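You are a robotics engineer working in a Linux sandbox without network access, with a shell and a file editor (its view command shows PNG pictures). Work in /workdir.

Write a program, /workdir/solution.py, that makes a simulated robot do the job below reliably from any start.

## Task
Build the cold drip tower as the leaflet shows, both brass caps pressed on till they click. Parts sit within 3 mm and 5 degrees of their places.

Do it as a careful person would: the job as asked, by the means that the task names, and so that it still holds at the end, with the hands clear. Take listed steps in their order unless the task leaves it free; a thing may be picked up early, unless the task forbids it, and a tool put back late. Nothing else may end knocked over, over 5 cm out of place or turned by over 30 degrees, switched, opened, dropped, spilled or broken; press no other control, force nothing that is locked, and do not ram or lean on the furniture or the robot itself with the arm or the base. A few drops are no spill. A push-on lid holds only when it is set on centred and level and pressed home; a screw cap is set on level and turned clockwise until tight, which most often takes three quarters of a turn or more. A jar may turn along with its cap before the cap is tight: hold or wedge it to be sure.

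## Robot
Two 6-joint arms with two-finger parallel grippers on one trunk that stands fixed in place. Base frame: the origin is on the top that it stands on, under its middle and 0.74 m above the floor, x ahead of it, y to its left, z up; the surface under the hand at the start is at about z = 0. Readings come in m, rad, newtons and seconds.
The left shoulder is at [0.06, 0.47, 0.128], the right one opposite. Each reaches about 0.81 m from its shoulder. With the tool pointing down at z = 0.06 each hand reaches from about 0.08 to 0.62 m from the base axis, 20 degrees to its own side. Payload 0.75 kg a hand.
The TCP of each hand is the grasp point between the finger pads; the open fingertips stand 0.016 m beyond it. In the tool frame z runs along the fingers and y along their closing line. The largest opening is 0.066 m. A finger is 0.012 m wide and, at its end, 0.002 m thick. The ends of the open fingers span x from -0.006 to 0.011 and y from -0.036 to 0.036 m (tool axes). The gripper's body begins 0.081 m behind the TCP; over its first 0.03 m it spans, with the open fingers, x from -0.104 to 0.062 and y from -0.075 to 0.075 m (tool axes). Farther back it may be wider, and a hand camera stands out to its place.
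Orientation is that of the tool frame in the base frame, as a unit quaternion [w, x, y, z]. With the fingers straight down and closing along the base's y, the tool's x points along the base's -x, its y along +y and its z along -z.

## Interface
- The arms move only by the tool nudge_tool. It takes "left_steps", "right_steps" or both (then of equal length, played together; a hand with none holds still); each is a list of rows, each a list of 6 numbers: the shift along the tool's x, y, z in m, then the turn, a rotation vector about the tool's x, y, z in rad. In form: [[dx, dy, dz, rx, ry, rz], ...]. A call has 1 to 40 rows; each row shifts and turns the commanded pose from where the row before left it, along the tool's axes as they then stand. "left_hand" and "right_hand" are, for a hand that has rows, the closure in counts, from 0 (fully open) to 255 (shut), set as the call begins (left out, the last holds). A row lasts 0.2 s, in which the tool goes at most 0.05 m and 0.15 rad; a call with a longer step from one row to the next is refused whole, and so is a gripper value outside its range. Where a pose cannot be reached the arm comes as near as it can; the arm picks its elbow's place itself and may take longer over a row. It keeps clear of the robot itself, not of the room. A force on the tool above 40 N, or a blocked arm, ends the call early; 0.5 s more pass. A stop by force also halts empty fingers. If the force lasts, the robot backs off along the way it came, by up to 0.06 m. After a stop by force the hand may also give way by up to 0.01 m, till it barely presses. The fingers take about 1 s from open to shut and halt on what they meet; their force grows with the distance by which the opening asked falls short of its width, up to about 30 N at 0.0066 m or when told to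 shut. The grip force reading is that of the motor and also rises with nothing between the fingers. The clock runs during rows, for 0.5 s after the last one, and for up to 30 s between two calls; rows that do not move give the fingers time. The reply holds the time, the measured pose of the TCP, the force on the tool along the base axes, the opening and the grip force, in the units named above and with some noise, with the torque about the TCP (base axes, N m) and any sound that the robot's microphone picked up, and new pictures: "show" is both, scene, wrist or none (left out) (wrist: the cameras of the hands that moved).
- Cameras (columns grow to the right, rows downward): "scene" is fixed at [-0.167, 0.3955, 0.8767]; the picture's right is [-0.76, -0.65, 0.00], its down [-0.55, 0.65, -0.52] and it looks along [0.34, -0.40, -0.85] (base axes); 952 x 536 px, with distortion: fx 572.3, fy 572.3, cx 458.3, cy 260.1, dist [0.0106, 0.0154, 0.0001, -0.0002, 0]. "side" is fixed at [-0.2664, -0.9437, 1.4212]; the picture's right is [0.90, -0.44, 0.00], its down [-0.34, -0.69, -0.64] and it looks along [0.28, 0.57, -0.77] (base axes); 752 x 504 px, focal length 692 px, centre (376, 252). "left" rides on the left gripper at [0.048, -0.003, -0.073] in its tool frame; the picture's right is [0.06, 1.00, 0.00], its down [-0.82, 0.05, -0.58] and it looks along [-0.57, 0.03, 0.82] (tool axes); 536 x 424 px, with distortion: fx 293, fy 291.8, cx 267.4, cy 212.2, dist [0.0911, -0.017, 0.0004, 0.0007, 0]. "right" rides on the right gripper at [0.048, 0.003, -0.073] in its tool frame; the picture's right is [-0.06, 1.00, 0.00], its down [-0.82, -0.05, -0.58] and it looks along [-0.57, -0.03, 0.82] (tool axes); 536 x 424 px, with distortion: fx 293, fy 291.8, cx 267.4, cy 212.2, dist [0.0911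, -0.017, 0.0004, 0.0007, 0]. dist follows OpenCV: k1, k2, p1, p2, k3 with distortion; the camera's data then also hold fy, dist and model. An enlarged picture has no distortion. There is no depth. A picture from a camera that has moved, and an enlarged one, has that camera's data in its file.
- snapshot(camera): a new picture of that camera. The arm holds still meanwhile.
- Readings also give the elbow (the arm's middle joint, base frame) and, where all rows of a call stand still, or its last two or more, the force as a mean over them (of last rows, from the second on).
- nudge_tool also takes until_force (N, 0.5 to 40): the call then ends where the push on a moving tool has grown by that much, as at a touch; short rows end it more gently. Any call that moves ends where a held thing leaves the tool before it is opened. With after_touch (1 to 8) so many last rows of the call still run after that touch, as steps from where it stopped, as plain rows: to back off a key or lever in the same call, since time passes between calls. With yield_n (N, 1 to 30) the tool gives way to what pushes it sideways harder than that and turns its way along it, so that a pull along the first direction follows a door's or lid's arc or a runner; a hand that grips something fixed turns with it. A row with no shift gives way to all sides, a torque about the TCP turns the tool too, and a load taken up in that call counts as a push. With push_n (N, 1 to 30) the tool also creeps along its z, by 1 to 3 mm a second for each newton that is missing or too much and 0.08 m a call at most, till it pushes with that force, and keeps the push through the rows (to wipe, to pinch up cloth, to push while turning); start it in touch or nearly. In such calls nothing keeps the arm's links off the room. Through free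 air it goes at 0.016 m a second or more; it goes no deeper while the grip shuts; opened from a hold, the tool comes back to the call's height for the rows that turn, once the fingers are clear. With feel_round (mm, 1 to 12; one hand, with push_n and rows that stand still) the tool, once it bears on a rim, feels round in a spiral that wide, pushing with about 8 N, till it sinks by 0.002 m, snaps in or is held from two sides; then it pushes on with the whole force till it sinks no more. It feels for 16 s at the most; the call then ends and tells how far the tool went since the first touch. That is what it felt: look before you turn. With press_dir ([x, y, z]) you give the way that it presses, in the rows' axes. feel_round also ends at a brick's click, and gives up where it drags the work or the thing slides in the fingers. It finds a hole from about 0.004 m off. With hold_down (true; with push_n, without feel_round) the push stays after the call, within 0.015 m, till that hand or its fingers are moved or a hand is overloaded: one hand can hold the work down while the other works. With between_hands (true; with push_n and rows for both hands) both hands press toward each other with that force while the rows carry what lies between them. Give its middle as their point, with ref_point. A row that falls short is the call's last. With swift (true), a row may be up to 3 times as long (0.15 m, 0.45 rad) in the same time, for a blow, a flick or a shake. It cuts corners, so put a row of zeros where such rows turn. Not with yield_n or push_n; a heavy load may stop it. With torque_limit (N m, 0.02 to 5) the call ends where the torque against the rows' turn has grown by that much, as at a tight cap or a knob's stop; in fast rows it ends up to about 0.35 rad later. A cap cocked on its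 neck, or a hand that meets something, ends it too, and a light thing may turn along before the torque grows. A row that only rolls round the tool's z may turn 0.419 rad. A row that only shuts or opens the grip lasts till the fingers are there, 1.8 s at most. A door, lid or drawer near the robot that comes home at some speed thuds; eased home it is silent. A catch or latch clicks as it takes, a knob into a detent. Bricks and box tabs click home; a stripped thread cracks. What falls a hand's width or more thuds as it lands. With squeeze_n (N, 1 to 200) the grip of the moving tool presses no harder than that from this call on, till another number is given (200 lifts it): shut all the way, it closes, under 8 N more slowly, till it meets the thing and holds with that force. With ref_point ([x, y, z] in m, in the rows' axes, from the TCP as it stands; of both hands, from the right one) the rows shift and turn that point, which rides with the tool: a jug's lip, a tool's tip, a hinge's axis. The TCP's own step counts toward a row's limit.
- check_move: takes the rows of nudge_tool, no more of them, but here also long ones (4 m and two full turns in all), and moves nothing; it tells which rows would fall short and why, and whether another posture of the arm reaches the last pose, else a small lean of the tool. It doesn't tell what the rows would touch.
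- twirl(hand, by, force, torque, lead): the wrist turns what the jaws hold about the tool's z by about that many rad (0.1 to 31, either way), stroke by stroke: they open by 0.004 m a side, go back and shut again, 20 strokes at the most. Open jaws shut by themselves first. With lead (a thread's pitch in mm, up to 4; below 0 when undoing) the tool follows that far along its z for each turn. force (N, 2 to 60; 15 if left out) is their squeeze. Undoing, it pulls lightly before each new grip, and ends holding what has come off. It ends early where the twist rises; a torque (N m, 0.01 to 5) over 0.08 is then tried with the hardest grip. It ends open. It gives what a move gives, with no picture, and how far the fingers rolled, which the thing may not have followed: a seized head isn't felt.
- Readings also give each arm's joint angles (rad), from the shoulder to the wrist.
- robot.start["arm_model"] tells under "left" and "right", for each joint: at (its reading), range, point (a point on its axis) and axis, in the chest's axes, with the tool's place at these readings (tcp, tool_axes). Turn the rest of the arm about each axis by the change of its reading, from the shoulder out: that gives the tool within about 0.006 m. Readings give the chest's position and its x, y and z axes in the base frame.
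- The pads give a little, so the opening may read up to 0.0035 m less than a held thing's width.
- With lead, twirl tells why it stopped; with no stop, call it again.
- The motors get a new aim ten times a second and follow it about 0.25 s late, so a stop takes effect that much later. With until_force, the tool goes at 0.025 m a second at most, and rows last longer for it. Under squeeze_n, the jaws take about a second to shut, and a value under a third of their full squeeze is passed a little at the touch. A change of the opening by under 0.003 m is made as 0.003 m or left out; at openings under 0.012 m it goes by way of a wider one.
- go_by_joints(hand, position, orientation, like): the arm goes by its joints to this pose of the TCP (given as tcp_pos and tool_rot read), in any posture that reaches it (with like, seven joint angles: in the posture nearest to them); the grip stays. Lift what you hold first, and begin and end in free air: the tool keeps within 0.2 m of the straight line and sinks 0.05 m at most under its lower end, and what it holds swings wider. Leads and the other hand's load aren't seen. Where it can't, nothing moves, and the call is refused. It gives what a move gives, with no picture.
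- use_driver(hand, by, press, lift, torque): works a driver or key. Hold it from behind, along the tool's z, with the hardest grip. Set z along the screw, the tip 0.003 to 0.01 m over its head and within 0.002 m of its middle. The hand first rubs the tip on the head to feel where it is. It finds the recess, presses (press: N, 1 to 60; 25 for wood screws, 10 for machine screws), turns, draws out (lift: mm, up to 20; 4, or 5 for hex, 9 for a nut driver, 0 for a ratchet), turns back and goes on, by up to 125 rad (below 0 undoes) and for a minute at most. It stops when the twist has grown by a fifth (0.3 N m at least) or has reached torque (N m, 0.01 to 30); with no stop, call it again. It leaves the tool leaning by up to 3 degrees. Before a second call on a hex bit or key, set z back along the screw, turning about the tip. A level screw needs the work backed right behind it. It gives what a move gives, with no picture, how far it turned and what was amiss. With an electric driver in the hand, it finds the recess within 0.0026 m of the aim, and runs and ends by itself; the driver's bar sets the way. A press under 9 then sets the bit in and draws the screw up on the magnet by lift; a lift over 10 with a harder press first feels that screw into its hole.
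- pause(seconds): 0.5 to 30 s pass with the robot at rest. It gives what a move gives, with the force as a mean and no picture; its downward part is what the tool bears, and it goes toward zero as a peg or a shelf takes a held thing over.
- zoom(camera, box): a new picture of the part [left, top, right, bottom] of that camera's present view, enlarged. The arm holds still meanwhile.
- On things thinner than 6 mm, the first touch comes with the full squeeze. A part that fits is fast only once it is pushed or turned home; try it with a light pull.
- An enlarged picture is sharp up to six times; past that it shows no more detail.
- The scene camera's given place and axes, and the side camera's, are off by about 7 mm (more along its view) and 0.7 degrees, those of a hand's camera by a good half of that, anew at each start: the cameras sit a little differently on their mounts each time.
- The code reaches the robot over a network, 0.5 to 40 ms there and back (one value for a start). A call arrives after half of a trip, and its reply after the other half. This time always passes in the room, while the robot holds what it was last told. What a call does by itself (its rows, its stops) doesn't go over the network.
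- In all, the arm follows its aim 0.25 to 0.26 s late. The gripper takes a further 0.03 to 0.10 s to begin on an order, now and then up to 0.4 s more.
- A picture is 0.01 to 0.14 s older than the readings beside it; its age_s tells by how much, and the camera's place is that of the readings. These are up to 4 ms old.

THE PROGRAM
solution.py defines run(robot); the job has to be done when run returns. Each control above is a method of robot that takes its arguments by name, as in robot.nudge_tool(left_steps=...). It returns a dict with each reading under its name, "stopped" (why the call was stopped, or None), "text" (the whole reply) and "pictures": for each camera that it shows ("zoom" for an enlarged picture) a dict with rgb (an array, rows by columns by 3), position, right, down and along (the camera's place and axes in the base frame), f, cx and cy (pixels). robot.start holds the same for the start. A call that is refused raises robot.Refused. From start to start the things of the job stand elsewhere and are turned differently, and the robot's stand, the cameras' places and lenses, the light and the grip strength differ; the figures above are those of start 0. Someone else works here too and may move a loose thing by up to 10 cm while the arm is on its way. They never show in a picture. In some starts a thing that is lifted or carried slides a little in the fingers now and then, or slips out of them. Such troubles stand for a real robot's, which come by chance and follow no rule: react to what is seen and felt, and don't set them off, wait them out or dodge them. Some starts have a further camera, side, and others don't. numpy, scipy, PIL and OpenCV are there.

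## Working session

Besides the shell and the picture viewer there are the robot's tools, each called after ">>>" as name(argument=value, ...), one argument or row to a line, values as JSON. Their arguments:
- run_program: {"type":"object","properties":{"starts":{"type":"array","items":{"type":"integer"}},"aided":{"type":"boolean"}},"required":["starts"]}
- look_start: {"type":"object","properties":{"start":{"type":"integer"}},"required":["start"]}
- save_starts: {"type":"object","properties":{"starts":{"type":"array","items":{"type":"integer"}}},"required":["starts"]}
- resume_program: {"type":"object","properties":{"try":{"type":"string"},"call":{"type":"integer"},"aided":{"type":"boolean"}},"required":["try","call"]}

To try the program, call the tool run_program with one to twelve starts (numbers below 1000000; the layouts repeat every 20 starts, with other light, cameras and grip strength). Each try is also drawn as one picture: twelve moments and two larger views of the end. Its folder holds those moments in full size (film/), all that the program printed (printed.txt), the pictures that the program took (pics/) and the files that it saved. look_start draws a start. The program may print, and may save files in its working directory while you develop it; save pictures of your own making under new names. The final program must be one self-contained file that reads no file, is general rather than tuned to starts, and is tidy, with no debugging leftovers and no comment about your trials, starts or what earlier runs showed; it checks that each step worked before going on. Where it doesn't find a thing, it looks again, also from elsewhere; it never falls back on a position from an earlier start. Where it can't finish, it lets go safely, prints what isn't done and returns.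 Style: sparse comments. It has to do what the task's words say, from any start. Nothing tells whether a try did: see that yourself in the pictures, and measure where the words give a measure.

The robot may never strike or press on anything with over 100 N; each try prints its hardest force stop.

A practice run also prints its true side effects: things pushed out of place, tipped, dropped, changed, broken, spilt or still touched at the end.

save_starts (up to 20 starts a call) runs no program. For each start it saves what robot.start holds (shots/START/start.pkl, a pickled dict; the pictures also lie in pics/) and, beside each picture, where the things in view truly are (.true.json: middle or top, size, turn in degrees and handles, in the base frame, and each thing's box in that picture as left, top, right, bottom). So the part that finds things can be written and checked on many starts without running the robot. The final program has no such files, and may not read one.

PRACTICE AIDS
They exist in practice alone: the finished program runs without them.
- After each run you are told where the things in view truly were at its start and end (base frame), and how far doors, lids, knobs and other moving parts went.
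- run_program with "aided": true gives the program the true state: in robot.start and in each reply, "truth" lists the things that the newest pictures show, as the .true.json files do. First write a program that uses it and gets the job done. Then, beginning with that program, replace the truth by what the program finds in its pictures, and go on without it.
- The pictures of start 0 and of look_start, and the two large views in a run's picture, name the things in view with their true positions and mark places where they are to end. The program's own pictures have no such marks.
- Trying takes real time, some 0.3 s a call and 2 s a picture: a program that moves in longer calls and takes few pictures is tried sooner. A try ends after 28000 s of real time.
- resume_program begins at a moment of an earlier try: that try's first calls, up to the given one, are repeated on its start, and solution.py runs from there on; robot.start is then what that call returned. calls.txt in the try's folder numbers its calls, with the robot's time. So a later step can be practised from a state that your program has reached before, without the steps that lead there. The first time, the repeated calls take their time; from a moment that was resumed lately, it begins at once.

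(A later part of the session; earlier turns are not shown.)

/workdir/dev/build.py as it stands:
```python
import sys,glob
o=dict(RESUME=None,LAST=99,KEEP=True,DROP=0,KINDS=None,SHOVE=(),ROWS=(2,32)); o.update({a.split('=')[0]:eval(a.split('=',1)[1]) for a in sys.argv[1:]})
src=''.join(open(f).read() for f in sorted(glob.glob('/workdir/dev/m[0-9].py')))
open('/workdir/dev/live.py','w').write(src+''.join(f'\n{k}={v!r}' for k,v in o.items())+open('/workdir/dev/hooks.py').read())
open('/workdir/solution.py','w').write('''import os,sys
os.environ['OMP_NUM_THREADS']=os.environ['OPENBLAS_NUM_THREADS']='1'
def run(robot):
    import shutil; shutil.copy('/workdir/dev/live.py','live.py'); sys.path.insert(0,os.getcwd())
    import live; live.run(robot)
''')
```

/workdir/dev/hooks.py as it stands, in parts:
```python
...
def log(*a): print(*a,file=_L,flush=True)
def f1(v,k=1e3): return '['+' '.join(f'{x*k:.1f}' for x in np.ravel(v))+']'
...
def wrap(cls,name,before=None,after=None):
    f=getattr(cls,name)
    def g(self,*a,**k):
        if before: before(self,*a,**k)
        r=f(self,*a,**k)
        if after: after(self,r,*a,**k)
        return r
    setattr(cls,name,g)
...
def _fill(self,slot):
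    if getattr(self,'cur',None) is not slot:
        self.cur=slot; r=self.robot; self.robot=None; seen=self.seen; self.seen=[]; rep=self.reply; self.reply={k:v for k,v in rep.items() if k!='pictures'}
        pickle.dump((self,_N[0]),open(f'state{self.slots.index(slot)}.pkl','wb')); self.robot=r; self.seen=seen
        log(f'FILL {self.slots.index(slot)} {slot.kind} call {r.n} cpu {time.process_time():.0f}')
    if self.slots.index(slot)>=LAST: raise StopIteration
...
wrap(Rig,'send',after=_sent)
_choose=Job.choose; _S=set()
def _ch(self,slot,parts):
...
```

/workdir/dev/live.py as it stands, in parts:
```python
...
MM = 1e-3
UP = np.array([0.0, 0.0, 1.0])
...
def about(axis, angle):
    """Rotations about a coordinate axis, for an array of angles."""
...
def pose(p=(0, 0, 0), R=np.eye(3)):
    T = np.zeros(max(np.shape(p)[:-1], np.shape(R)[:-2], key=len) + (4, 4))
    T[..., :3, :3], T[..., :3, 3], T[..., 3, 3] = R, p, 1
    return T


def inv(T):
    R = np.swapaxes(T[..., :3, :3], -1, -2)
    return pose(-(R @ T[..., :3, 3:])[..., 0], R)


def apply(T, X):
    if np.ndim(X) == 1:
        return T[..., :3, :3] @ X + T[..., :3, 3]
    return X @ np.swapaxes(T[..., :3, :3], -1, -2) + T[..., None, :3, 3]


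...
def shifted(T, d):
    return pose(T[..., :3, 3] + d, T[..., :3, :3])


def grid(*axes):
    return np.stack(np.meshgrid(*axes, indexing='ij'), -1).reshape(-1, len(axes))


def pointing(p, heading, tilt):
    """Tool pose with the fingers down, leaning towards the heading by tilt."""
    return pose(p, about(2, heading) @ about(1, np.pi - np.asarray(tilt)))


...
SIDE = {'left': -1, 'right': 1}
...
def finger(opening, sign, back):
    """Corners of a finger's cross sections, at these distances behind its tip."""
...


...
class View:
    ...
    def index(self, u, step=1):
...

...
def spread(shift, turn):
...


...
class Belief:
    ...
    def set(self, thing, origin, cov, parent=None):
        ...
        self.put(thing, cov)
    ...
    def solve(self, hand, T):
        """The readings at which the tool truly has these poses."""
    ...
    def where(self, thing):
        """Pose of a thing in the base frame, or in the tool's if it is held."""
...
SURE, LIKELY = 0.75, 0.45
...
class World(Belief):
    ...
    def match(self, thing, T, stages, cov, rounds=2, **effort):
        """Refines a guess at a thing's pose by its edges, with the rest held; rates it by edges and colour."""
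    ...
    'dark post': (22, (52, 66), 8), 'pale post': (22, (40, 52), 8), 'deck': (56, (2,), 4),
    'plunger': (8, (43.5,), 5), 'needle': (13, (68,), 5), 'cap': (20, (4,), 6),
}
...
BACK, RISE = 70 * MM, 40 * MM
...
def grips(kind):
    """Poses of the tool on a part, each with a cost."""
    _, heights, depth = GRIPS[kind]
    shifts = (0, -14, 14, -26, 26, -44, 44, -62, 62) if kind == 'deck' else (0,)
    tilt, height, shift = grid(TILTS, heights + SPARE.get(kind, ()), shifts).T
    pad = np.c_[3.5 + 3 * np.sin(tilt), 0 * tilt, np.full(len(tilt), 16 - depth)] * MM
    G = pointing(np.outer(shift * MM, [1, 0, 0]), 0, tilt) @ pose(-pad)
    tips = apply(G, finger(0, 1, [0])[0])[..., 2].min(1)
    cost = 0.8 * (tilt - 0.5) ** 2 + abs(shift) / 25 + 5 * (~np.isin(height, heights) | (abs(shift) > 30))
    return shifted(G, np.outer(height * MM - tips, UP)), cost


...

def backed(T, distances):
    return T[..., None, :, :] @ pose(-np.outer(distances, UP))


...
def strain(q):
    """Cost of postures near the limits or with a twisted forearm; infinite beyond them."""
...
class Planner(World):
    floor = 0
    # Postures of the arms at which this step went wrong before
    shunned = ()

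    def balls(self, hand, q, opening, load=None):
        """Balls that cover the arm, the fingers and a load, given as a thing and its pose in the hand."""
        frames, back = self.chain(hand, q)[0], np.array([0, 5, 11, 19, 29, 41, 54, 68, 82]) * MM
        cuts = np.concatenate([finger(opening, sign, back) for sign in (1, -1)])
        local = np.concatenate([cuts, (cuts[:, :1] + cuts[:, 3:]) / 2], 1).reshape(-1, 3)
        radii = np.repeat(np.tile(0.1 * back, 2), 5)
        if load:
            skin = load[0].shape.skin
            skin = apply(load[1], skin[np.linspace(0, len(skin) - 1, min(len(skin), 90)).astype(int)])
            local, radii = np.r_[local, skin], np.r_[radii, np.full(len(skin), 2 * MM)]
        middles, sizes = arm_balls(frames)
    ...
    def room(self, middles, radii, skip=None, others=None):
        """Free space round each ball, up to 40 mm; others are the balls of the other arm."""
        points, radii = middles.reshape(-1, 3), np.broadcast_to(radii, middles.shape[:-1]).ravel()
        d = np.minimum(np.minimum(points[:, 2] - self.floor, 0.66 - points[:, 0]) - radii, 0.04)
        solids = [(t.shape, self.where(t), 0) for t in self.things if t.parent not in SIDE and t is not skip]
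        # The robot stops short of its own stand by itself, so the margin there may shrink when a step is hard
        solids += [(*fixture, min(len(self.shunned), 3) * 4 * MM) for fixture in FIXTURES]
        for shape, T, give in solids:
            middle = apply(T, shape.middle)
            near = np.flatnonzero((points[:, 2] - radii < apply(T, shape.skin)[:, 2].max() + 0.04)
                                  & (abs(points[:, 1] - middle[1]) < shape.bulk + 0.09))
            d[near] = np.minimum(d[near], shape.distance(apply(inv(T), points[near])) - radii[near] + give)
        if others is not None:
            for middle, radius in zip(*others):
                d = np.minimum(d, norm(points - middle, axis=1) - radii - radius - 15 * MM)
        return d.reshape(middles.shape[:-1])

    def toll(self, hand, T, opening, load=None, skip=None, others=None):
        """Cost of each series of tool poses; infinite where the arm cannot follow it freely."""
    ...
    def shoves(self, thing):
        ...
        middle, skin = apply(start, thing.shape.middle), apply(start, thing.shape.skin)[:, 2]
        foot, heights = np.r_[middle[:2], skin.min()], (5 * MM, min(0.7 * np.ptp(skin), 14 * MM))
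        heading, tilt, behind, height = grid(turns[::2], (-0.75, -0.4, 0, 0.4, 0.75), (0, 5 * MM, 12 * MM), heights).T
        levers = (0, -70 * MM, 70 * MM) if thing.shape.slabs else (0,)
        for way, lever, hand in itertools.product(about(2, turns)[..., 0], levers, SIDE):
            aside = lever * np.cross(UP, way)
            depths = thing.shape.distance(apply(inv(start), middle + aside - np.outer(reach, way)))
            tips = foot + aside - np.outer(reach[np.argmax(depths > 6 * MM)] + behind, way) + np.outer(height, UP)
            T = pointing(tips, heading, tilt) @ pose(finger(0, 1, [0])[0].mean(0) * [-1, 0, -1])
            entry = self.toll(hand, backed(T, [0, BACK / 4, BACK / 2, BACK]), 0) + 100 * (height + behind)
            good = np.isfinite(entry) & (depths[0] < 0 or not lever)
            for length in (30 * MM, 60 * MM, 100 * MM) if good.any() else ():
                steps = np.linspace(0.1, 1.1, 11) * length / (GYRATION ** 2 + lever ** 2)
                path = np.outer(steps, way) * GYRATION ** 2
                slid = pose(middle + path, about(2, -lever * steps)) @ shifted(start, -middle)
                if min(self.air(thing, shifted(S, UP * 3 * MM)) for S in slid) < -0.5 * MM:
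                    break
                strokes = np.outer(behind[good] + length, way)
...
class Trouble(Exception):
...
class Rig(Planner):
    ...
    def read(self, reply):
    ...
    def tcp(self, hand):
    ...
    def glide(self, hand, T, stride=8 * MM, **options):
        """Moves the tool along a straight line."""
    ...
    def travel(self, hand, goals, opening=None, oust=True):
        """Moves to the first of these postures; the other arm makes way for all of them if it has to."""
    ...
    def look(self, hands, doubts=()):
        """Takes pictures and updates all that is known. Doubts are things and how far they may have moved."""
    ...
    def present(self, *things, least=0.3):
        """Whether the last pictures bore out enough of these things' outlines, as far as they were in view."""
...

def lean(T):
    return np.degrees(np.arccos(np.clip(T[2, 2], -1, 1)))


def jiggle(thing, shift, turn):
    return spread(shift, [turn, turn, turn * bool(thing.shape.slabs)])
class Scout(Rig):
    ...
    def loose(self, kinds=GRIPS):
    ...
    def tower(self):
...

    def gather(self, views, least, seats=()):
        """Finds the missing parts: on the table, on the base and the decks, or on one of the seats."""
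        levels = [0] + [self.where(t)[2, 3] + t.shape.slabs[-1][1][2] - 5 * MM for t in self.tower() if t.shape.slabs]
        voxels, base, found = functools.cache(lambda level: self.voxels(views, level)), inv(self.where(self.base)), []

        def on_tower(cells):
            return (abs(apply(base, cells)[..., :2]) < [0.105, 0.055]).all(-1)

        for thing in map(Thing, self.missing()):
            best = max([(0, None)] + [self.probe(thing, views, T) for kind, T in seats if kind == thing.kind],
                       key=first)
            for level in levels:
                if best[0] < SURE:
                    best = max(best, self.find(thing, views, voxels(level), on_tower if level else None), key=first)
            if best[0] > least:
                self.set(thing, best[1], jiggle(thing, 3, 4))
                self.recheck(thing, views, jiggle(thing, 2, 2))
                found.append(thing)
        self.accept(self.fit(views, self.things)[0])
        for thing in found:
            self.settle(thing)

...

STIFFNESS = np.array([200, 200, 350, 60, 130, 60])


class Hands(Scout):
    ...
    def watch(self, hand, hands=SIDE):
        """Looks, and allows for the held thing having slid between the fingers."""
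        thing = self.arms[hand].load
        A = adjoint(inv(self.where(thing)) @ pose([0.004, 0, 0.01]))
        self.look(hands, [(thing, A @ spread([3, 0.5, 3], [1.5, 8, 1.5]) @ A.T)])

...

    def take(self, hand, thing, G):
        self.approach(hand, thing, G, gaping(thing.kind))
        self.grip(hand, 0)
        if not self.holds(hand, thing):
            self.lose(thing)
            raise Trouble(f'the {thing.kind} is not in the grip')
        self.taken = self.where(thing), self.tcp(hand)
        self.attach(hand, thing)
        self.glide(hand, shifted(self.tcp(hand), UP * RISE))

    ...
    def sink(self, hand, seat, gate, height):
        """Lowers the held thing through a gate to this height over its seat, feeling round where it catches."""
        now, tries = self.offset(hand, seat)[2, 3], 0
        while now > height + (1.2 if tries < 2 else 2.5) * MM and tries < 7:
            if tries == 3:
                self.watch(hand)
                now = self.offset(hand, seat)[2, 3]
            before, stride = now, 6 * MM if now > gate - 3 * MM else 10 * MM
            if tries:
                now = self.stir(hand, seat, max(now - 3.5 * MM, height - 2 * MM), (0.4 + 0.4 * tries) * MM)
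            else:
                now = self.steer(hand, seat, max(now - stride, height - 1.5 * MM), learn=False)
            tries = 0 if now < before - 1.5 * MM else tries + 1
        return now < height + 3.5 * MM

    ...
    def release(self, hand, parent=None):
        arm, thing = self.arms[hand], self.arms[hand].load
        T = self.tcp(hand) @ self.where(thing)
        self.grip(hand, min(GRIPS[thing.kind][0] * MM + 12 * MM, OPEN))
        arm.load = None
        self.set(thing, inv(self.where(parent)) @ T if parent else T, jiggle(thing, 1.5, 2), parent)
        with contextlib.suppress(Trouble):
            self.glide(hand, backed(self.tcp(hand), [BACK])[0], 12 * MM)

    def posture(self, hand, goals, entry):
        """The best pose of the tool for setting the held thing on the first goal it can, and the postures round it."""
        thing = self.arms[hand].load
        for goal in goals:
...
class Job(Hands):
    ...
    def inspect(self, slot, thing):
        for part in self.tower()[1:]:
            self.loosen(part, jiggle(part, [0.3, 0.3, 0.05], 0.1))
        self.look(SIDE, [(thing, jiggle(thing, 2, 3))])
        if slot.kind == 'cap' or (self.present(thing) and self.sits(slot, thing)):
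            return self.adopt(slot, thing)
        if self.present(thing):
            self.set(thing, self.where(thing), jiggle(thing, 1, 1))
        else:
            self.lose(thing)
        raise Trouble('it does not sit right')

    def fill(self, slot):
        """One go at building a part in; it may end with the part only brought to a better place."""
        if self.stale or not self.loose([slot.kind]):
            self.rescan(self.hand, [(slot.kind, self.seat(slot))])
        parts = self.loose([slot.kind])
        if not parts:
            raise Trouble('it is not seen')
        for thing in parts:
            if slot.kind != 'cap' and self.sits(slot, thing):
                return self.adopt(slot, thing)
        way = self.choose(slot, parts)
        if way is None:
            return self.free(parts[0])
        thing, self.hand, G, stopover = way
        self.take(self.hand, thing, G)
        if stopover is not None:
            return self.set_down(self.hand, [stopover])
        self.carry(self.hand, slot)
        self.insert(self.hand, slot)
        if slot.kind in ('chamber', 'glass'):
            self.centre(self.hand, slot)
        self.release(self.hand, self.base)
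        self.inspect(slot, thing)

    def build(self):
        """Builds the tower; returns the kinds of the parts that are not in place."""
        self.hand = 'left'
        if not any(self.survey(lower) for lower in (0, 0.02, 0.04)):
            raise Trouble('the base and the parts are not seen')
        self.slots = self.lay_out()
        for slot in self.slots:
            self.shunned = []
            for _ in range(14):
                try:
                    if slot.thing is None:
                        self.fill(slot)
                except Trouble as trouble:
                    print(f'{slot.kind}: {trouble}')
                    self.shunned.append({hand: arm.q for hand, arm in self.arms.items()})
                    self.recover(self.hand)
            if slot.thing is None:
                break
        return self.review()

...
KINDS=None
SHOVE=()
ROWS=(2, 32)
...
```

```bash
cd /workdir; sed -n '/^def finger/,/^def arm_balls/p' dev/m2.py; ls runs/043_start147/pics | tail -4; ls runs/044_start147/pics | tail -4; python3 - <<'E'
import cv2,numpy as np,glob
P='/workdir/runs/041_start147/pics/'
def crop(f,box=None):
    im=cv2.imread(f); im=(255*(im/255.)**0.6).astype(np.uint8)
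    if box: im=im[box[1]:box[3],box[0]:box[2]]
    return cv2.resize(im,(536,424),interpolation=cv2.INTER_CUBIC)
a=sorted(glob.glob('/workdir/runs/043_start147/pics/*right.png'),key=lambda s:int(s.split('/')[-1].split('_')[0]))[-1]
b=sorted(glob.glob('/workdir/runs/044_start147/pics/*right.png'),key=lambda s:int(s.split('/')[-1].split('_')[0]))[-1]
box=(200,60,400,218)
cv2.imwrite('/tmp/a.jpg',np.vstack([np.hstack([crop(P+'481_left.png'),crop(P+'483_left.png'),crop(P+'494_left.png',(168,40,368,198))]),np.hstack([crop(P+'495_right.png',box),crop(a,box),crop(b,box)])]),[1,90])
E
```

```text
def finger(opening, sign, back):
    """Corners of a finger's cross sections, at these distances behind its tip."""
    back = np.array(back)[:, None, None]
    corners = np.array([[8.5, 1.9, 16], [8.5, 0, 16], [-1.4, 0, 16], [-1.4, 1.9, 16]]) * MM + [0, opening / 2, 0]
    flare = np.array([[0.2, 0.44, 0], [0.2, 0.1, 0], [-0.37, 0.1, 0], [-0.37, 0.44, 0]])
    return (corners + np.minimum(back, 0.065) * flare - back * UP) * [1, sign, 1]


def arm_balls(frames):
def finger_edges(opening):
    shape = Shape()
    for sign in (1, -1):
        tip, near, far = finger(opening, sign, [0, 2 * MM, 48 * MM])
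        shape.lines += [(near[0], far[0]), (near[2], far[2]), (tip[1], tip[2])]
    shape.radius = 0.1
    return shape


def mount(side):
    axes = np.c_[[-0.06 * side, 1, 0.001], [-0.817, -0.049 * side, -0.575], [-0.574, -0.035 * side, 0.818]]
    return pose([0.048, 0.003 * side, -0.073], Rotation.from_matrix(axes).as_matrix())


# Pictures

OPPONENT = np.array([[0.33, 0.34, 0.33], [1.5, -1.5, 0], [0.5, 0.5, -1]], np.float32)
DIRECTIONS = 8
# Brightness, redness and blueness against the table top: mean and spread
TINTS = {
    'table': ([0.05, -0.005, -0.02], [0.3, 0.013, 0.04]), 'board': ([-0.21, 0.055, -0.02], [0.3, 0.017, 0.055]),
    'base': ([-0.55, 0.23, 0.03], [0.35, 0.04, 0.08]), 'deck': ([-0.7, 0.24, 0.01], [0.3, 0.035, 0.07]),
    'dark post': ([-1.28, 0.12, -0.03], [0.3, 0.05, 0.11]), 'pale post': ([-0.85, 0.035, -0.19], [0.35, 0.03, 0.11]),
    'white lid': ([0.35, 0.01, 0.16], [0.17, 0.015, 0.03]), 'black lid': ([-0.75, 0.02, 0.33], [0.35, 0.02, 0.06]),
    'blue lid': ([-0.37, -0.12, 0.56], [0.5, 0.08, 0.13]), 'plunger': ([-0.1, 0.03, 0.23], [0.55, 0.02, 0.07]),
    'cap': ([-1.05, -0.13, -0.72], [0.45, 0.1, 0.25]), 'needle': ([-1.0, -0.12, -0.7], [0.55, 0.09, 0.27]),
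    'carafe': ([-0.27, -0.02, 0.08], [0.2, 0.035, 0.06]), 'chamber': ([-0.74, 0.09, -0.24], [0.2, 0.03, 0.12]),
    'glass': ([-0.31, -0.09, 0.19], [0.23, 0.045, 0.08]),
}


class View:
    """A hand camera's picture, with the stance of both arms when it was taken."""

    def __init__(self, hand, picture, stance):
        self.hand, self.stance = hand, stance
        self.f, self.centre = picture['f'], np.array([picture['cx'], picture['cy']])
        self.rgb = np.ascontiguousarray(picture['rgb'])
        self.size = np.array(self.rgb.shape[1::-1])
        whole = np.ones(self.rgb.shape[:2], np.uint8)
        if 'dist' in picture:
            K, square = [np.array([[self.f, 0, picture['cx']], [0, fy, picture['cy']], [0, 0, 1]])
                         for fy in (picture['fy'], self.f)]
            maps = cv2.initUndistortRectifyMap(K, np.array(picture['dist'], float), None, square,
                                               tuple(self.size), cv2.CV_32FC1)
            self.rgb, whole = cv2.remap(self.rgb, *maps, cv2.INTER_CUBIC), cv2.remap(whole, *maps, cv2.INTER_NEAREST)
        self.whole = cv2.erode(whole, np.ones((9, 9), np.uint8), borderType=cv2.BORDER_CONSTANT, borderValue=0) > 0
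        self.free, self.depth = self.whole, self.whole * np.uint8(255)
        image = cv2.GaussianBlur(self.rgb.astype(np.float32), (0, 0), 0.8) @ OPPONENT.T
        self.slope = (4 * np.dstack([cv2.Sobel(image, -1, 1, 0), cv2.Sobel(image, -1, 0, 1)])).astype(np.int16)
        self.light = (cv2.GaussianBlur(image[..., 0], (0, 0), 3) / 1.2 + 20).astype(np.uint8)
        self.evidence = self.tint = None

    def project(self, X):
        return X[..., :2] / np.maximum(X[..., 2:], 5 * MM) * self.f + self.centre

    def index(self, u, step=1):
        i = (u + 0.5).astype(np.int32)
        return i[..., 1].clip(0, self.size[1] - 1) // step, i[..., 0].clip(0, self.size[0] - 1) // step

    def blank(self, solids):
        """Notes how near the robot is in each pixel, given points of its convex pieces in camera axes."""
        depth = np.full(self.whole.shape, 255, np.uint8)
        for corners in sorted((c[c[:, 2] > 8 * MM] for c in solids), key=lambda c: -c[:, 2].sum() / (len(c) + 1e-9)):
            if len(corners) > 2:
                hull = cv2.convexHull(self.project(corners).round().astype(np.int32))
                cv2.fillConvexPoly(depth, hull, min(int(corners[:, 2].mean() / (4 * MM)), 254))
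        self.depth = cv2.erode(depth, np.ones((9, 9), np.uint8)) * self.whole
        self.free = self.depth == 255

    def likeness(self, kind, white):
        """How much more each pixel has this kind's colour than that of the wood; half size."""
        if self.tint is None:
            small = cv2.resize(self.rgb, tuple((self.size + 1) // 2), interpolation=cv2.INTER_AREA)
            mix = np.array([[1 / 3, 1 / 3, 1 / 3], [1, -1.4, 0.4], [-0.05, -1.05, 0.95]])
            self.tint = (np.log(small / white + 0.06) @ mix.T).astype(np.float32)
        density = {}
        for name in {kind, 'table', 'board'}:
            mean, sd = np.float32(TINTS[name])
            density[name] = (1 + ((self.tint - mean) ** 2) @ sd ** -2 / 6) ** -4.5
        return density[kind] / (sum(density.values()) + 0.01)

    def peaks(self, u, n, reach):
        """Offsets and strengths of the three clearest edges across each outline point."""
        s, t = np.arange(-reach - 0.5, reach + 0.6, 0.5), n[:, ::-1] * [1, -1]
        line = u[:, None] + s[:, None] * n[:, None]
        g = sum(cv2.remap(self.slope, (line + k * t[:, None]).astype(np.float32), None, cv2.INTER_LINEAR) / 96
                for k in (-1.5, 0, 1.5))
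        across, along = [norm(g[..., :3] * d[:, None, :1] + g[..., 3:] * d[:, None, 1:], axis=-1) for d in (n, t)]
        a, b, c = across[:, :-2], across[:, 1:-1], across[:, 2:]
        peak = (b > a) & (b >= c)
        offset = s[1:-1] + peak * 0.25 * (a - c) / np.minimum(a - 2 * b + c, -1e-6)
        strength = peak * np.maximum(b - 1.5 * along[:, 1:-1], 0) / self.light[self.index(u)][:, None]
        best = np.argsort(-strength, axis=1)[:, :3]
        return np.take_along_axis(offset, best, 1), np.take_along_axis(strength, best, 1)

    def edge_maps(self):
        """How much an edge of each direction stands out near each pixel: roughly and closely."""
        if self.evidence is None:
            g = self.slope.astype(np.float32)
            xx, xy, yy = [cv2.GaussianBlur((a * b).sum(-1), (0, 0), 0.8) / (32.0 * self.light) ** 2
                          for a, b in ((g[..., :3], g[..., :3]), (g[..., :3], g[..., 3:]), (g[..., 3:], g[..., 3:]))]
            rough, close, half = [], [], tuple((self.size + 1) // 2)
            for angle in np.arange(DIRECTIONS) * 2 * np.pi / DIRECTIONS:
                lean = (xx - yy) / 2 * np.float32(np.cos(angle)) + xy * np.float32(np.sin(angle))
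                e = np.maximum(np.sqrt(abs((xx + yy) / 2 + lean)) - np.sqrt(abs((xx + yy) / 2 - lean)), 0)
                e = self.whole * e / (e + 0.03)
                small = cv2.resize(e, half, interpolation=cv2.INTER_AREA)
                wide = cv2.GaussianBlur(cv2.dilate(small, np.ones((3, 3), np.uint8)), (0, 0), 1.2)
                rough.append(wide - cv2.blur(wide, (15, 15)))
                close.append(e - cv2.resize(cv2.blur(small, (9, 9)), tuple(self.size)))
            self.evidence = [(127 * np.array(m)).astype(np.int8) for m in (rough, close)]
        return self.evidence


class Sight:
    """The outline of a thing as one view should show it."""

    def __init__(self, view, camera, thing, scene, spacing=5):
        self.view, self.thing, self.camera, self.pose = view, thing, camera, scene[thing]
        shape, seen = thing.shape, inv(camera) @ self.pose
        eye, middle = inv(seen)[:3, 3], apply(seen, shape.middle)
        self.range = norm(middle)
        X, D, edge = shape.outline(eye, spacing * max(self.range, 0.06) / view.f)
        Xc = apply(seen, X)
        pixel = view.index(view.project(Xc))
        keep = view.depth[pixel] * (4 * MM) > Xc[:, 2] + 12 * MM
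        if thing.parent == view.hand:
            between = abs(apply(thing.origin, X)[:, 1]) < view.stance[view.hand].opening / 2 + MM
            keep |= view.whole[pixel] & between
        keep &= Xc[:, 2] > 0.02
        for other, T in scene.items():
            if keep.any() and not other.shape.clear and other.kind != 'fingers':
                c = apply(inv(camera) @ T, other.shape.middle)
                t = np.clip(c @ middle / self.range ** 2, 0, 1)
                if norm(c - t * middle) < other.shape.bulk + shape.bulk:
                    back = inv(T)
                    keep[keep] = ~other.shape.hides(apply(back, camera[:3, 3]), apply(back @ self.pose, X[keep]))
        self.X, self.edge, Xc = X[keep], edge[keep], Xc[keep]
        self.u = view.project(Xc)
        t = view.project(Xc + 1e-4 * D[keep] @ seen[:3, :3].T) - self.u
        self.n = t[:, ::-1] * [-1, 1] / (norm(t, axis=1, keepdims=True) + 1e-12)
        g = np.c_[self.n, -(self.n * Xc[:, :2]).sum(1) / Xc[:, 2]] / Xc[:, 2:] * view.f @ seen[:3, :3]
        self.J = np.c_[g, np.cross(self.X, g)]
        self.A, self.support = np.eye(6), 0

    def measure(self, reach):
        self.offsets, strength = self.view.peaks(self.u, self.n, reach)
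        self.weights = strength ** 2 / (strength ** 2 + 0.025 ** 2)

    def pull(self, moved, blur):
        """Normal equations for the thing's twist. Each edge may be off as a whole."""
        error = self.offsets - (self.J @ moved)[:, None]
        p = self.weights * np.exp(-0.5 * (error / blur) ** 2)
        self.support = p.max(1).mean()
        p = p / (p.sum(1, keepdims=True) + 0.15) / (0.3 + 0.5 * blur ** 2)
        A = np.c_[self.J, (p * error).sum(1) / (p.sum(1) + 1e-9)]
        weighted, edges = A * p.sum(1)[:, None], self.edge == np.unique(self.edge)[:, None]
        sums, bias = edges @ weighted, 0.25 ** 2 + (0.15 * MM * self.view.f / self.range) ** 2
        N = A.T @ weighted - sums.T @ (sums / (edges @ p.sum(1) + 1 / bias)[:, None])
        return N[:6, :6], N[:6, 6]

    def rate(self, moves, level, count):
        """Mean edge evidence along the outline, for each of these twists of the thing."""
        k = np.linspace(0, len(self.X) - 1, min(count, len(self.X))).astype(int)
        direction = np.round(np.arctan2(*self.n[k].T[::-1]) * DIRECTIONS / np.pi).astype(int) % DIRECTIONS
        rows, columns = self.view.index(self.moved(moves, self.X[k]), 2 - level)
        return self.view.edge_maps()[level][direction, rows, columns].mean(1) / 127

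    def moved(self, moves, X):
        M = inv(self.camera) @ self.pose @ twist(moves)
        return self.view.project(apply(M.astype(np.float32), X.astype(np.float32)))


def search(sights, P, rng, tries=200, rounds=4, rate=Sight.rate):
    """The change of the unknowns, within P, that lays the outlines on the pictures best, and its rating."""
    if not sights:
        return np.zeros(len(P)), 0
    weights = np.sqrt([len(s.X) for s in sights])
    weights, count = weights / weights.sum(), int(np.clip(300 / len(sights), 30, 120))
    G = np.vstack([np.linalg.qr(s.J, 'r') @ s.A * np.sqrt(w / len(s.X)) for w, s in zip(weights, sights)])
    values, vectors = np.linalg.eigh(G @ P @ G.T)
    pixels = np.sqrt(np.maximum(values[-9:], 1e-3))
    basis = P @ G.T @ vectors[:, -9:] / pixels
    z = rng.normal(size=(2 * tries, len(pixels))) * rng.uniform(0.3, 1.3, (2 * tries, 1))
    z[0] = 0
    for k in range(rounds):
        rating = weights @ [rate(s, z @ (s.A @ basis).T, int(k >= rounds / 2), count) for s in sights]
        order = np.argsort(0.002 * (z ** 2).sum(1) - rating)
        top = z[order[:max(24 >> k, 4)]]
        z = top[np.arange(tries) % len(top)]
        stride = 0.4 * (1 + pixels[-1] * 0.7 ** k) ** rng.uniform(size=(tries, 1))
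        z[len(top):] += (rng.normal(size=z.shape) / np.hypot(2, pixels / stride))[len(top):]
    return basis @ top[0], rating[order[0]]


# What is known of the arms and the things, as one Gaussian

class Thing:
    """Its pose is a small twist away from origin, on its parent: a thing, a hand's name or None."""

    def __init__(self, kind, shape=None):
        self.kind, self.shape = kind, shape or SHAPES[kind]
        self.parent, self.origin = None, np.eye(4)


class Stance:
    def __init__(self, q, opening, key):
        self.q, self.opening, self.key = q, opening, key


def spread(shift, turn):
    return np.diag(np.r_[np.broadcast_to(shift, 3) * MM, np.radians(np.broadcast_to(turn, 3))] ** 2)


LOCAL = spread(0.4, 0.07)
STAGES = (5, 2.2), (3, 1.2), (2, 0.8)


class Belief:
    def __init__(self):
        self.span, self.things = {}, []
        self.x, self.prior, self.P = np.zeros(0), np.zeros(0), np.zeros((0, 0))
        self.rng = np.random.default_rng(0)
        for hand in SIDE:
            sd = np.tile(np.repeat([0.7 * MM, 0.0012], 3), (6, 1))
            sd[0] = np.repeat([4 * MM, 0.007], 3)
            sd[range(6), np.add(AXES, 3)] = [0.01, 0.01, 0.01, 0.04, 0.04, 0.04]
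            self.put((hand, 'links'), np.diag(np.r_[sd.ravel(), 0.008, 0.008, 0.008] ** 2))
            self.put((hand, 'mount'), spread([3, 3, 5], 0.3))
            self.put(hand, LOCAL)

    def put(self, key, cov):
        """Adds a group of unknowns, or begins anew with it."""
        if key not in self.span:
            self.span[key] = np.arange(len(cov)) + len(self.x)
            self.x, self.prior, self.P = [np.pad(a, (0, len(cov))) for a in (self.x, self.prior, self.P)]
        i = self.span[key]
        self.x[i] = self.prior[i] = self.P[i] = self.P[:, i] = 0
        self.P[np.ix_(i, i)] = cov

    def drop(self, key):
        keep = np.ones(len(self.x), bool)
        keep[self.span.pop(key)] = False
        self.x, self.prior, self.P = self.x[keep], self.prior[keep], self.P[np.ix_(keep, keep)]
        self.span = {k: np.cumsum(keep)[i] - 1 for k, i in self.span.items()}

    def loosen(self, key, cov, keep=1.0):
        i = self.span[key]
        self.x[i] *= keep
        self.prior[i] *= keep
        self.P[i] *= keep
        self.P[:, i] *= keep
        self.P[np.ix_(i, i)] += cov

    def set(self, thing, origin, cov, parent=None):
        thing.origin, thing.parent = origin, parent
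        self.put(thing, cov)
        if thing not in self.things:
            self.things.append(thing)

    def forget(self, thing):
        self.things.remove(thing)
        self.drop(thing)

    def corrected(self, key, T, W):
        T, W = T @ twist(self.x[self.span[key]]), W.copy()
        W[:, self.span[key]] = adjoint(T)
        return T, W

    def chain(self, hand, q):
        """True frames of the joints and the tool at these readings, and the loads that bend the links."""
        side, x = SIDE[hand], self.x[self.span[hand, 'links']]
        ideal, errors = links(side, q), twist(x[:36].reshape(6, 6))
        T, frames, loads = np.eye(4), [], []
        for j, axis in enumerate(AXES):
            step = inv(ideal[j - 1]) @ ideal[j] if j else ideal[0]
            frames.append(T @ pose(step[..., :3, 3]) @ errors[j])
            T = frames[j] @ pose(R=step[..., :3, :3])
            if j in (2, 3, 4):
                lever, hinge = ideal[5 if j > 2 else 2][..., :3, 2], ideal[j][..., :3, axis]
                loads.append(lever[..., 0] * hinge[..., 1] - lever[..., 1] * hinge[..., 0])
                T = T @ pose(R=about(axis, x[34 + j] * loads[-1]))
        return frames + [T @ flange(side)], loads

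    def tool(self, hand, q):
        return self.chain(hand, q)[0][-1] @ twist(self.x[self.span[hand]])

    def solve(self, hand, T):
        """The readings at which the tool truly has these poses."""
        side, x = SIDE[hand], self.x[self.span[hand, 'links']]
        offsets = x[:36].reshape(6, 6)[range(6), np.add(AXES, 3)] * np.where(np.equal(AXES, 2), side, 1)
        q = inverse(side, T) - offsets
        for _ in range(3):
            q = inverse(side, forward(side, q + offsets) @ inv(self.tool(hand, q)) @ T) - offsets
        return q

    def posed(self, hand, stance):
        """True pose of the tool, and how it moves with each unknown."""
        (frames, loads), i = self.chain(hand, stance.q), self.span[hand, 'links']
        W = np.zeros((6, len(self.x)))
        W[:, i[:36]] = np.hstack([adjoint(T) for T in frames[:6]])
        W[:, i[36:]] = W[:, i[[6 * j + 3 + AXES[j] for j in (2, 3, 4)]]] * loads
        return self.corrected(stance.key, frames[-1], W)

    def frames(self, view):
        """Poses of the view's camera and of all things at its time, each with its derivatives."""
        found = {hand: self.posed(hand, s) for hand, s in view.stance.items()}
        found[None] = np.eye(4), np.zeros((6, len(self.x)))
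        for thing in sorted(self.things, key=lambda t: isinstance(t.parent, Thing)):
            T, W = found[thing.parent]
            found[thing] = self.corrected(thing, T @ thing.origin, W)
        T, W = found[view.hand]
        return self.corrected((view.hand, 'mount'), T @ mount(SIDE[view.hand]), W), found

    def where(self, thing):
        """Pose of a thing in the base frame, or in the tool's if it is held."""
        T = thing.origin @ twist(self.x[self.span[thing]])
        return self.where(thing.parent) @ T if isinstance(thing.parent, Thing) else T

    def cover(self, view):
        camera, solids = self.frames(view)[0][0], []
        ball = apply(pose(R=about(2, np.arange(8) * np.pi / 4)), np.array([1.0, 0, 0]))
        for hand, stance in view.stance.items():
            frames = [inv(camera) @ T for T in self.chain(hand, stance.q)[0]]
            for sign in (1, -1):
                cuts = apply(frames[-1], finger(stance.opening, sign, np.linspace(0, 0.1, 11)))
                solids += list(np.concatenate([cuts[:-1], cuts[1:]], 1))
            if hand != view.hand:
                solids += [middle + 1.15 * radius * ball for middle, radius in zip(*arm_balls(frames))]
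        view.blank(solids)

    def sights(self, views, things, spacing=5, least=12):
        result = []
        for view in views:
            (camera, W), found = self.frames(view)
            scene = {thing: found[thing][0] for thing in self.things}
            for thing in things:
                c = apply(inv(camera) @ scene[thing], thing.shape.middle)
                margin = view.size / 2 + view.f * thing.shape.bulk / max(c[2] - thing.shape.bulk, 0.01)
                if norm(c) < 0.65 and (abs(view.project(c) - view.size / 2) < margin).all():
                    sight = Sight(view, camera, thing, scene, spacing)
                    sight.A = adjoint(inv(sight.pose)) @ (found[thing][1] - W)
                    result += [sight] * (len(sight.X) >= least)
        return result

    def shake(self, sights, P, **effort):
        move, rating = search(sights, P, self.rng, **effort)
        self.x = self.x + move
        return rating

    def fit(self, views, things, stages=STAGES):
        """Fits everything to the edges in these views; returns the covariance and the sights."""
        P, sights = self.P, []
        for reach, blur in stages:
            sights, start = self.sights(views, things), self.x
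            for sight in sights:
                sight.measure(reach)
            for _ in range(3 * bool(sights)):
                pulls = [s.pull(s.A @ (self.x - start), blur) for s in sights]
                trust = np.clip([(s.support - 0.15) / 0.15 for s in sights], 0, 1)
                A = np.vstack([s.A for s in sights])
                H = A.T @ np.vstack([w * N @ s.A for w, s, (N, _) in zip(trust, sights, pulls)])
                g = A.T @ np.concatenate([w * b for w, (_, b) in zip(trust, pulls)])
                P = np.linalg.solve(np.eye(len(g)) + self.P @ H, self.P)
                self.x = self.prior + P @ (g + H @ (self.x - self.prior))
        return (P + P.T) / 2, sights

    def accept(self, P):
        self.prior, self.P = self.x.copy(), P
504_right.json
504_right.png
506_right.json
506_right.png
```

View /tmp/a.jpg

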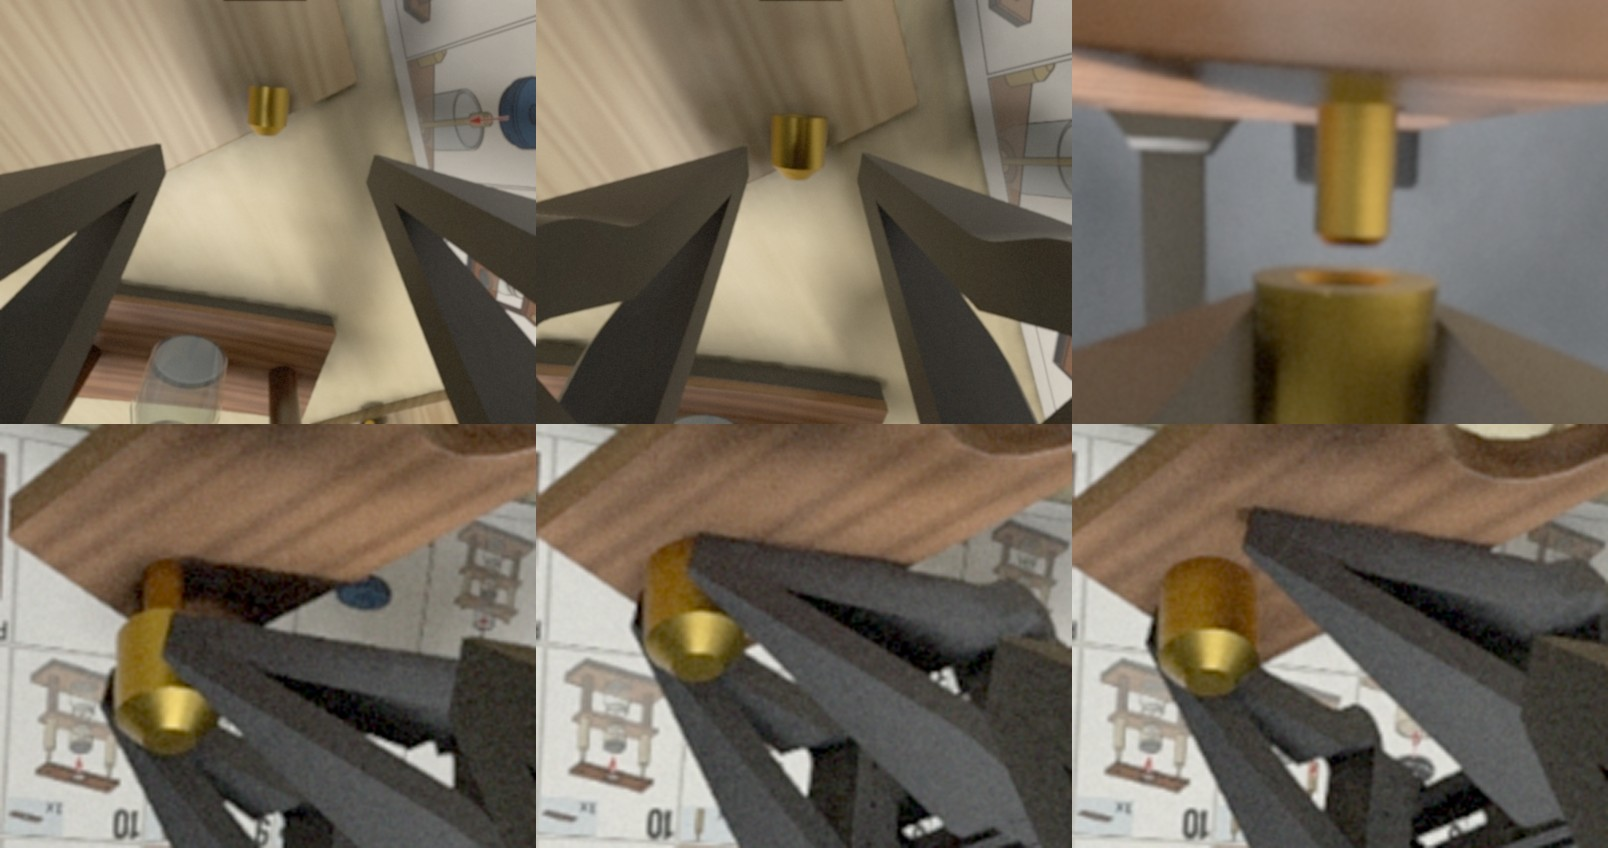

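```bash
cd /workdir/dev; python3 - <<'E'
def sub(f,a,b):
    s=open(f).read(); assert s.count(a)==1,(f,a,s.count(a)); open(f,'w').write(s.replace(a,b))
# higher grip on caps
sub('m4.py',"'cap': (20, (4,), 6),","'cap': (20, (5,), 6),")
sub('m4.py',"""    return shifted(G, np.outer(height * MM - tips, UP)), cost
""","""    if kind == 'cap':
        # Fingers that lie flat have to stay off the deck
        height = height + 3 * np.sin(tilt) ** 4
    return shifted(G, np.outer(height * MM - tips, UP)), cost
""")
sub('m4.py',"""    shunned = ()

""","""    shunned = ()
    # How the top of the tower has moved, while it is tipped over on its pins
    tipped = None

""")
sub('m4.py',"""        # The robot stops short""","""        if self.tipped is not None:
            solids += [(shape, self.tipped @ T, 0) for shape, T, _ in solids if T[2, 3] > 0.1 and lean(T) < 20]
        # The robot stops short""")
sub('m4.py',"""            T = pointing(tips, heading, tilt) @ pose(finger(0, 1, [0])[0].mean(0) * [-1, 0, -1])
""","""            T = poking(tips, heading, tilt)
""")
sub('m4.py',"""def backed(T, distances):""","""def poking(tips, heading, tilt):
    return pointing(tips, heading, tilt) @ pose(finger(0, 1, [0])[0].mean(0) * [-1, 0, -1])


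def backed(T, distances):""")
# lean belongs with the poses
sub('m6.py',"""def lean(T):
    return np.degrees(np.arccos(np.clip(T[2, 2], -1, 1)))


""","")
sub('m1.py',"""def grid(*axes):""","""def lean(T):
    return np.degrees(np.arccos(np.clip(T[2, 2], -1, 1)))


def grid(*axes):""")
sub('m6.py',"""    def gather(self, views, least, seats=()):""","""    def platform(self):
        return [thing for thing in self.tower() if thing.shape.slabs][-1]

    def tipping(self, views):
        \"\"\"How the highest deck has moved if one or both storeys have tipped over on their pins, else None.\"\"\"
        deck, base = self.platform(), self.where(self.base)
        if deck is self.base or self.present(deck):
            return None
        stages, found = self.stages(deck, views), []
        for angle, pivots in itertools.product((-0.17, 0.17), ([20], [114], [20, 114])):
            T = base
            for z in pivots:
                T = T @ pose(UP * z * MM, about(0, angle)) @ pose(-UP * z * MM)
            found.append(self.match(deck, T @ inv(base) @ self.where(deck), stages, spread([3, 5, 3], [3, 1, 1]), 3))
        rating, T = max(found, key=first)
        return T @ inv(self.where(deck)) if rating > SURE and lean(T) > 5 else None

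    def gather(self, views, least, seats=()):""")
sub('m7.py',"""        self.look(hands, [(thing, A @ spread([3, 0.5, 3], [1.5, 8, 1.5]) @ A.T)])""","""        return self.look(hands, [(thing, A @ spread([3, 0.5, 3], [1.5, 8, 1.5]) @ A.T)])""")
sub('m7.py',"""    def take(self, hand, thing, G):""","""    def straighten(self):
        \"\"\"Pushes the tipped tower back by its highest deck, till it stands by itself.\"\"\"
        home, tipped = self.where(self.platform()), self.tipped
        out = np.sign((inv(home) @ tipped @ home)[1, 3]) * np.array([0, MM, 0])
        along, heading, tilt = grid((-30, 0, 30), np.arange(12) * np.pi / 6, (0, 0.4, 0.8)).T
        edge = np.outer(along, [MM, 0, 0]) + 28 * out - UP * 3 * MM
        starts = backed(poking(apply(tipped @ home, edge + 22 * out), heading, tilt), [BACK, BACK / 2, 0])
        ends = backed(poking(apply(home, edge + 12 * out), heading, tilt), [0, BACK / 2, BACK])
        costs, self.tipped = {hand: self.toll(hand, starts, 0) + along ** 2 / 900 for hand in SIDE}, None
        costs = {hand: cost + self.toll(hand, np.c_['1', starts[:, 2:], ends], 0) for hand, cost in costs.items()}
        self.hand, self.tipped = min(SIDE, key=lambda hand: costs[hand].min()), tipped
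        best = costs[self.hand].argmin()
        if not np.isfinite(costs[self.hand][best]):
            raise Trouble(ASTRAY)
        self.travel(self.hand, self.solve(self.hand, starts[best]), 0)
        self.glide(self.hand, starts[best, -1])
        self.glide(self.hand, ends[best, 0], 1.5 * MM)
        self.tipped = None
        self.glide(self.hand, ends[best, -1])

    def take(self, hand, thing, G):""".replace("np.c_['1', starts[:, 2:], ends]","np.hstack([starts[:, 2:], ends])"))
sub('m7.py',"""STIFFNESS = np.array([200, 200, 350, 60, 130, 60])
""","""STIFFNESS = np.array([200, 200, 350, 60, 130, 60])
ASTRAY = 'the tower is not where it was'
""")
sub('m7.py',"""        with contextlib.suppress(Trouble):
            self.glide(hand, backed(self.tcp(hand), [BACK])[0], 12 * MM)
""","""        with contextlib.suppress(Trouble):
            # Fingers that lie flat would drag along what they rest on
            if lean(self.tcp(hand)) < 130:
                self.glide(hand, shifted(self.tcp(hand), UP * 6 * MM))
            self.glide(hand, backed(self.tcp(hand), [BACK])[0], 12 * MM)
""")
sub('m7.py',"""        self.watch(hand)
        if not self.present(*self.tower()):
            self.stale = True
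            raise Trouble('the tower is not where it was')
""","""        self.tipped = self.tipping(self.watch(hand))
        if self.tipped is not None or not self.present(*self.tower()):
            self.stale |= self.tipped is None
            raise Trouble(ASTRAY)
""")
sub('m7.py',"""        self.look(SIDE, [(thing, jiggle(thing, 2, 3))])
        if slot.kind == 'cap' or""","""        self.tipped = self.tipping(self.look(SIDE, [(thing, jiggle(thing, 2, 3))]))
        if slot.kind == 'cap' or""")
sub('m7.py',"""        if self.stale or not self.loose([slot.kind]):
""","""        if self.tipped is not None:
            self.straighten()
        if self.stale or not self.loose([slot.kind]):
""")
sub('m7.py',"""            self.shunned = []
            for _ in range(14):
                try:
                    if slot.thing is None:
                        self.fill(slot)
                except Trouble as trouble:
                    print(f'{slot.kind}: {trouble}')
""","""            self.shunned, troubles = [], []
            for _ in range(14):
                try:
                    if slot.thing is None and troubles.count(ASTRAY) < 4:
                        self.fill(slot)
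                except Trouble as trouble:
                    print(f'{slot.kind}: {trouble}')
                    troubles.append(str(trouble))
""")
s=open('hooks.py').read()
s=s.replace("_choose=Job.choose;","""wrap(Job,'tipping',after=lambda s,r,v:(r is not None or not s.present(s.platform())) and log('  TIPPING',None if r is None else (f1((inv(s.where(s.platform()))@r@s.where(s.platform()))[:3,3]),round(lean(r),1))))
wrap(Job,'straighten',before=lambda s:log('  STRAIGHTEN'),after=lambda s,r:log('  straightened by',s.hand))
def _tip(self,stroke):
    home=self.where(self.platform()); rng=np.random.default_rng(int(abs(home[0,3])*1e7)); out=rng.choice([-1,1])*np.array([0,MM,0])
    heading,tilt=grid(np.arange(12)*np.pi/6,(0,.4,.8)).T; edge=np.zeros((len(tilt),3))+28*out-UP*3*MM
    starts=backed(poking(apply(home,edge+22*out),heading,tilt),[BACK,BACK/2,0]); ends=poking(apply(home,edge+(7-stroke)*out+UP*3*MM),heading,tilt)
    costs={h:self.toll(h,starts,0)+strain(self.solve(h,ends))+3*tilt for h in SIDE}; h=min(SIDE,key=lambda h:costs[h].min()); b=costs[h].argmin()
    self.travel(h,self.solve(h,starts[b]),0); self.glide(h,starts[b,-1]); self.glide(h,ends[b],2*MM); self.glide(h,starts[b,-1]); self.glide(h,starts[b,0]); log('  TIPPED BY HOOK',f1(-out),self.robot.n)
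_T=set()
def _maybe(self,slot):
    k=self.slots.index(slot)
    if k in TIP and k not in _T: _T.add(k); _tip(self,TIP[k])
_f0=Job.fill
def _f1(self,slot):
    _fill(self,slot); _maybe(self,slot); return _f0(self,slot)
Job.fill=_f1
_choose=Job.choose;""")
open('hooks.py','w').write(s)
s=open('build.py').read().replace("SHOVE=()","SHOVE=(),TIP={}"); open('build.py','w').write(s)
E
grep -n "def lean\|lean(" m[1-5].py | head; python3 build.py KEEP=False "RESUME=('/workdir/runs/042_start147/state13.pkl',339)" "TIP={13:26,15:30}"; python3 -c "import ast;ast.parse(open('live.py').read())"
```

```text
m1.py:77:def lean(T):
m4.py:94:            solids += [(shape, self.tipped @ T, 0) for shape, T, _ in solids if T[2, 3] > 0.1 and lean(T) < 20]
```

>>> resume_program(
  try="042_start147",
  call=339,
)

```text
start 147: the program ran to its end; ended at 866 s after 183 calls; force stops 0; side effects: none; picture: runs/045_start147/film.png
truly, at the start (base frame, m): drip tower base middle [0.298, -0.017, 0.017], turned 143.0 degrees; long dark post middle [0.368, 0.33, 0.064], turned -90.0 degrees; short pale post middle [0.368, -0.31, 0.057], turned -90.0 degrees; wooden deck middle [0.427, 0.346, 0.015], turned 91.0 degrees; long dark post middle [0.368, 0.27, 0.064], turned -90.0 degrees; short pale post middle [0.368, -0.37, 0.057], turned -90.0 degrees; wooden deck middle [0.436, -0.305, 0.015], turned -90.0 degrees; glass carafe middle [0.325, 0.155, 0.04], turned 25.0 degrees; white carafe lid middle [0.234, 0.179, 0.017], turned 115.0 degrees; amber coffee chamber middle [0.293, 0.325, 0.037], turned -90.0 degrees; filter plunger middle [0.31, 0.259, 0.037], turned 57.0 degrees; black chamber lid middle [0.204, 0.311, 0.017], turned 116.0 degrees; blue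 water glass middle [0.271, -0.197, 0.04], turned 139.0 degrees; drip needle middle [0.397, -0.158, 0.051], turned 27.0 degrees; blue lid middle [0.286, -0.379, 0.017], turned 11.0 degrees; brass cap middle [0.436, 0.142, 0.021], turned -90.0 degrees
truly, at the end (base frame, m): drip tower base middle [0.298, -0.017, 0.017], turned 143.0 degrees; long dark post middle [0.356, -0.06, 0.074], turned -112.0 degrees; short pale post middle [0.356, -0.059, 0.161], turned -57.0 degrees; wooden deck middle [0.298, -0.016, 0.189], turned 144.0 degrees; long dark post middle [0.24, 0.026, 0.074], turned -118.0 degrees; short pale post middle [0.241, 0.027, 0.161], turned -18.0 degrees; wooden deck middle [0.298, -0.017, 0.109], turned 143.0 degrees; glass carafe middle [0.298, -0.018, 0.044], turned 3.0 degrees; white carafe lid middle [0.298, -0.019, 0.075], turned 127.0 degrees; amber coffee chamber middle [0.298, -0.018, 0.129], turned -132.0 degrees; filter plunger middle [0.297, -0.019, 0.145], turned 69.0 degrees; black chamber lid middle [0.297, -0.019, 0.157], turned -166.0 degrees; blue water glass middle [0.271, -0.194, 0.04], turned -141.0 degrees; drip needle middle [0.397, -0.158, 0.051], turned 27.0 degrees; blue lid middle [0.286, -0.379, 0.017], turned 11.0 degrees; brass cap middle [0.241, 0.027, 0.205], turned -102.0 degrees
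glass: the tower is not where it was
glass: the tower is not where it was
glass: the tower is not where it was
glass: the tower is not where it was
Not in place: dark post, pale post, deck, cap, cap, glass, needle, blue lid
```

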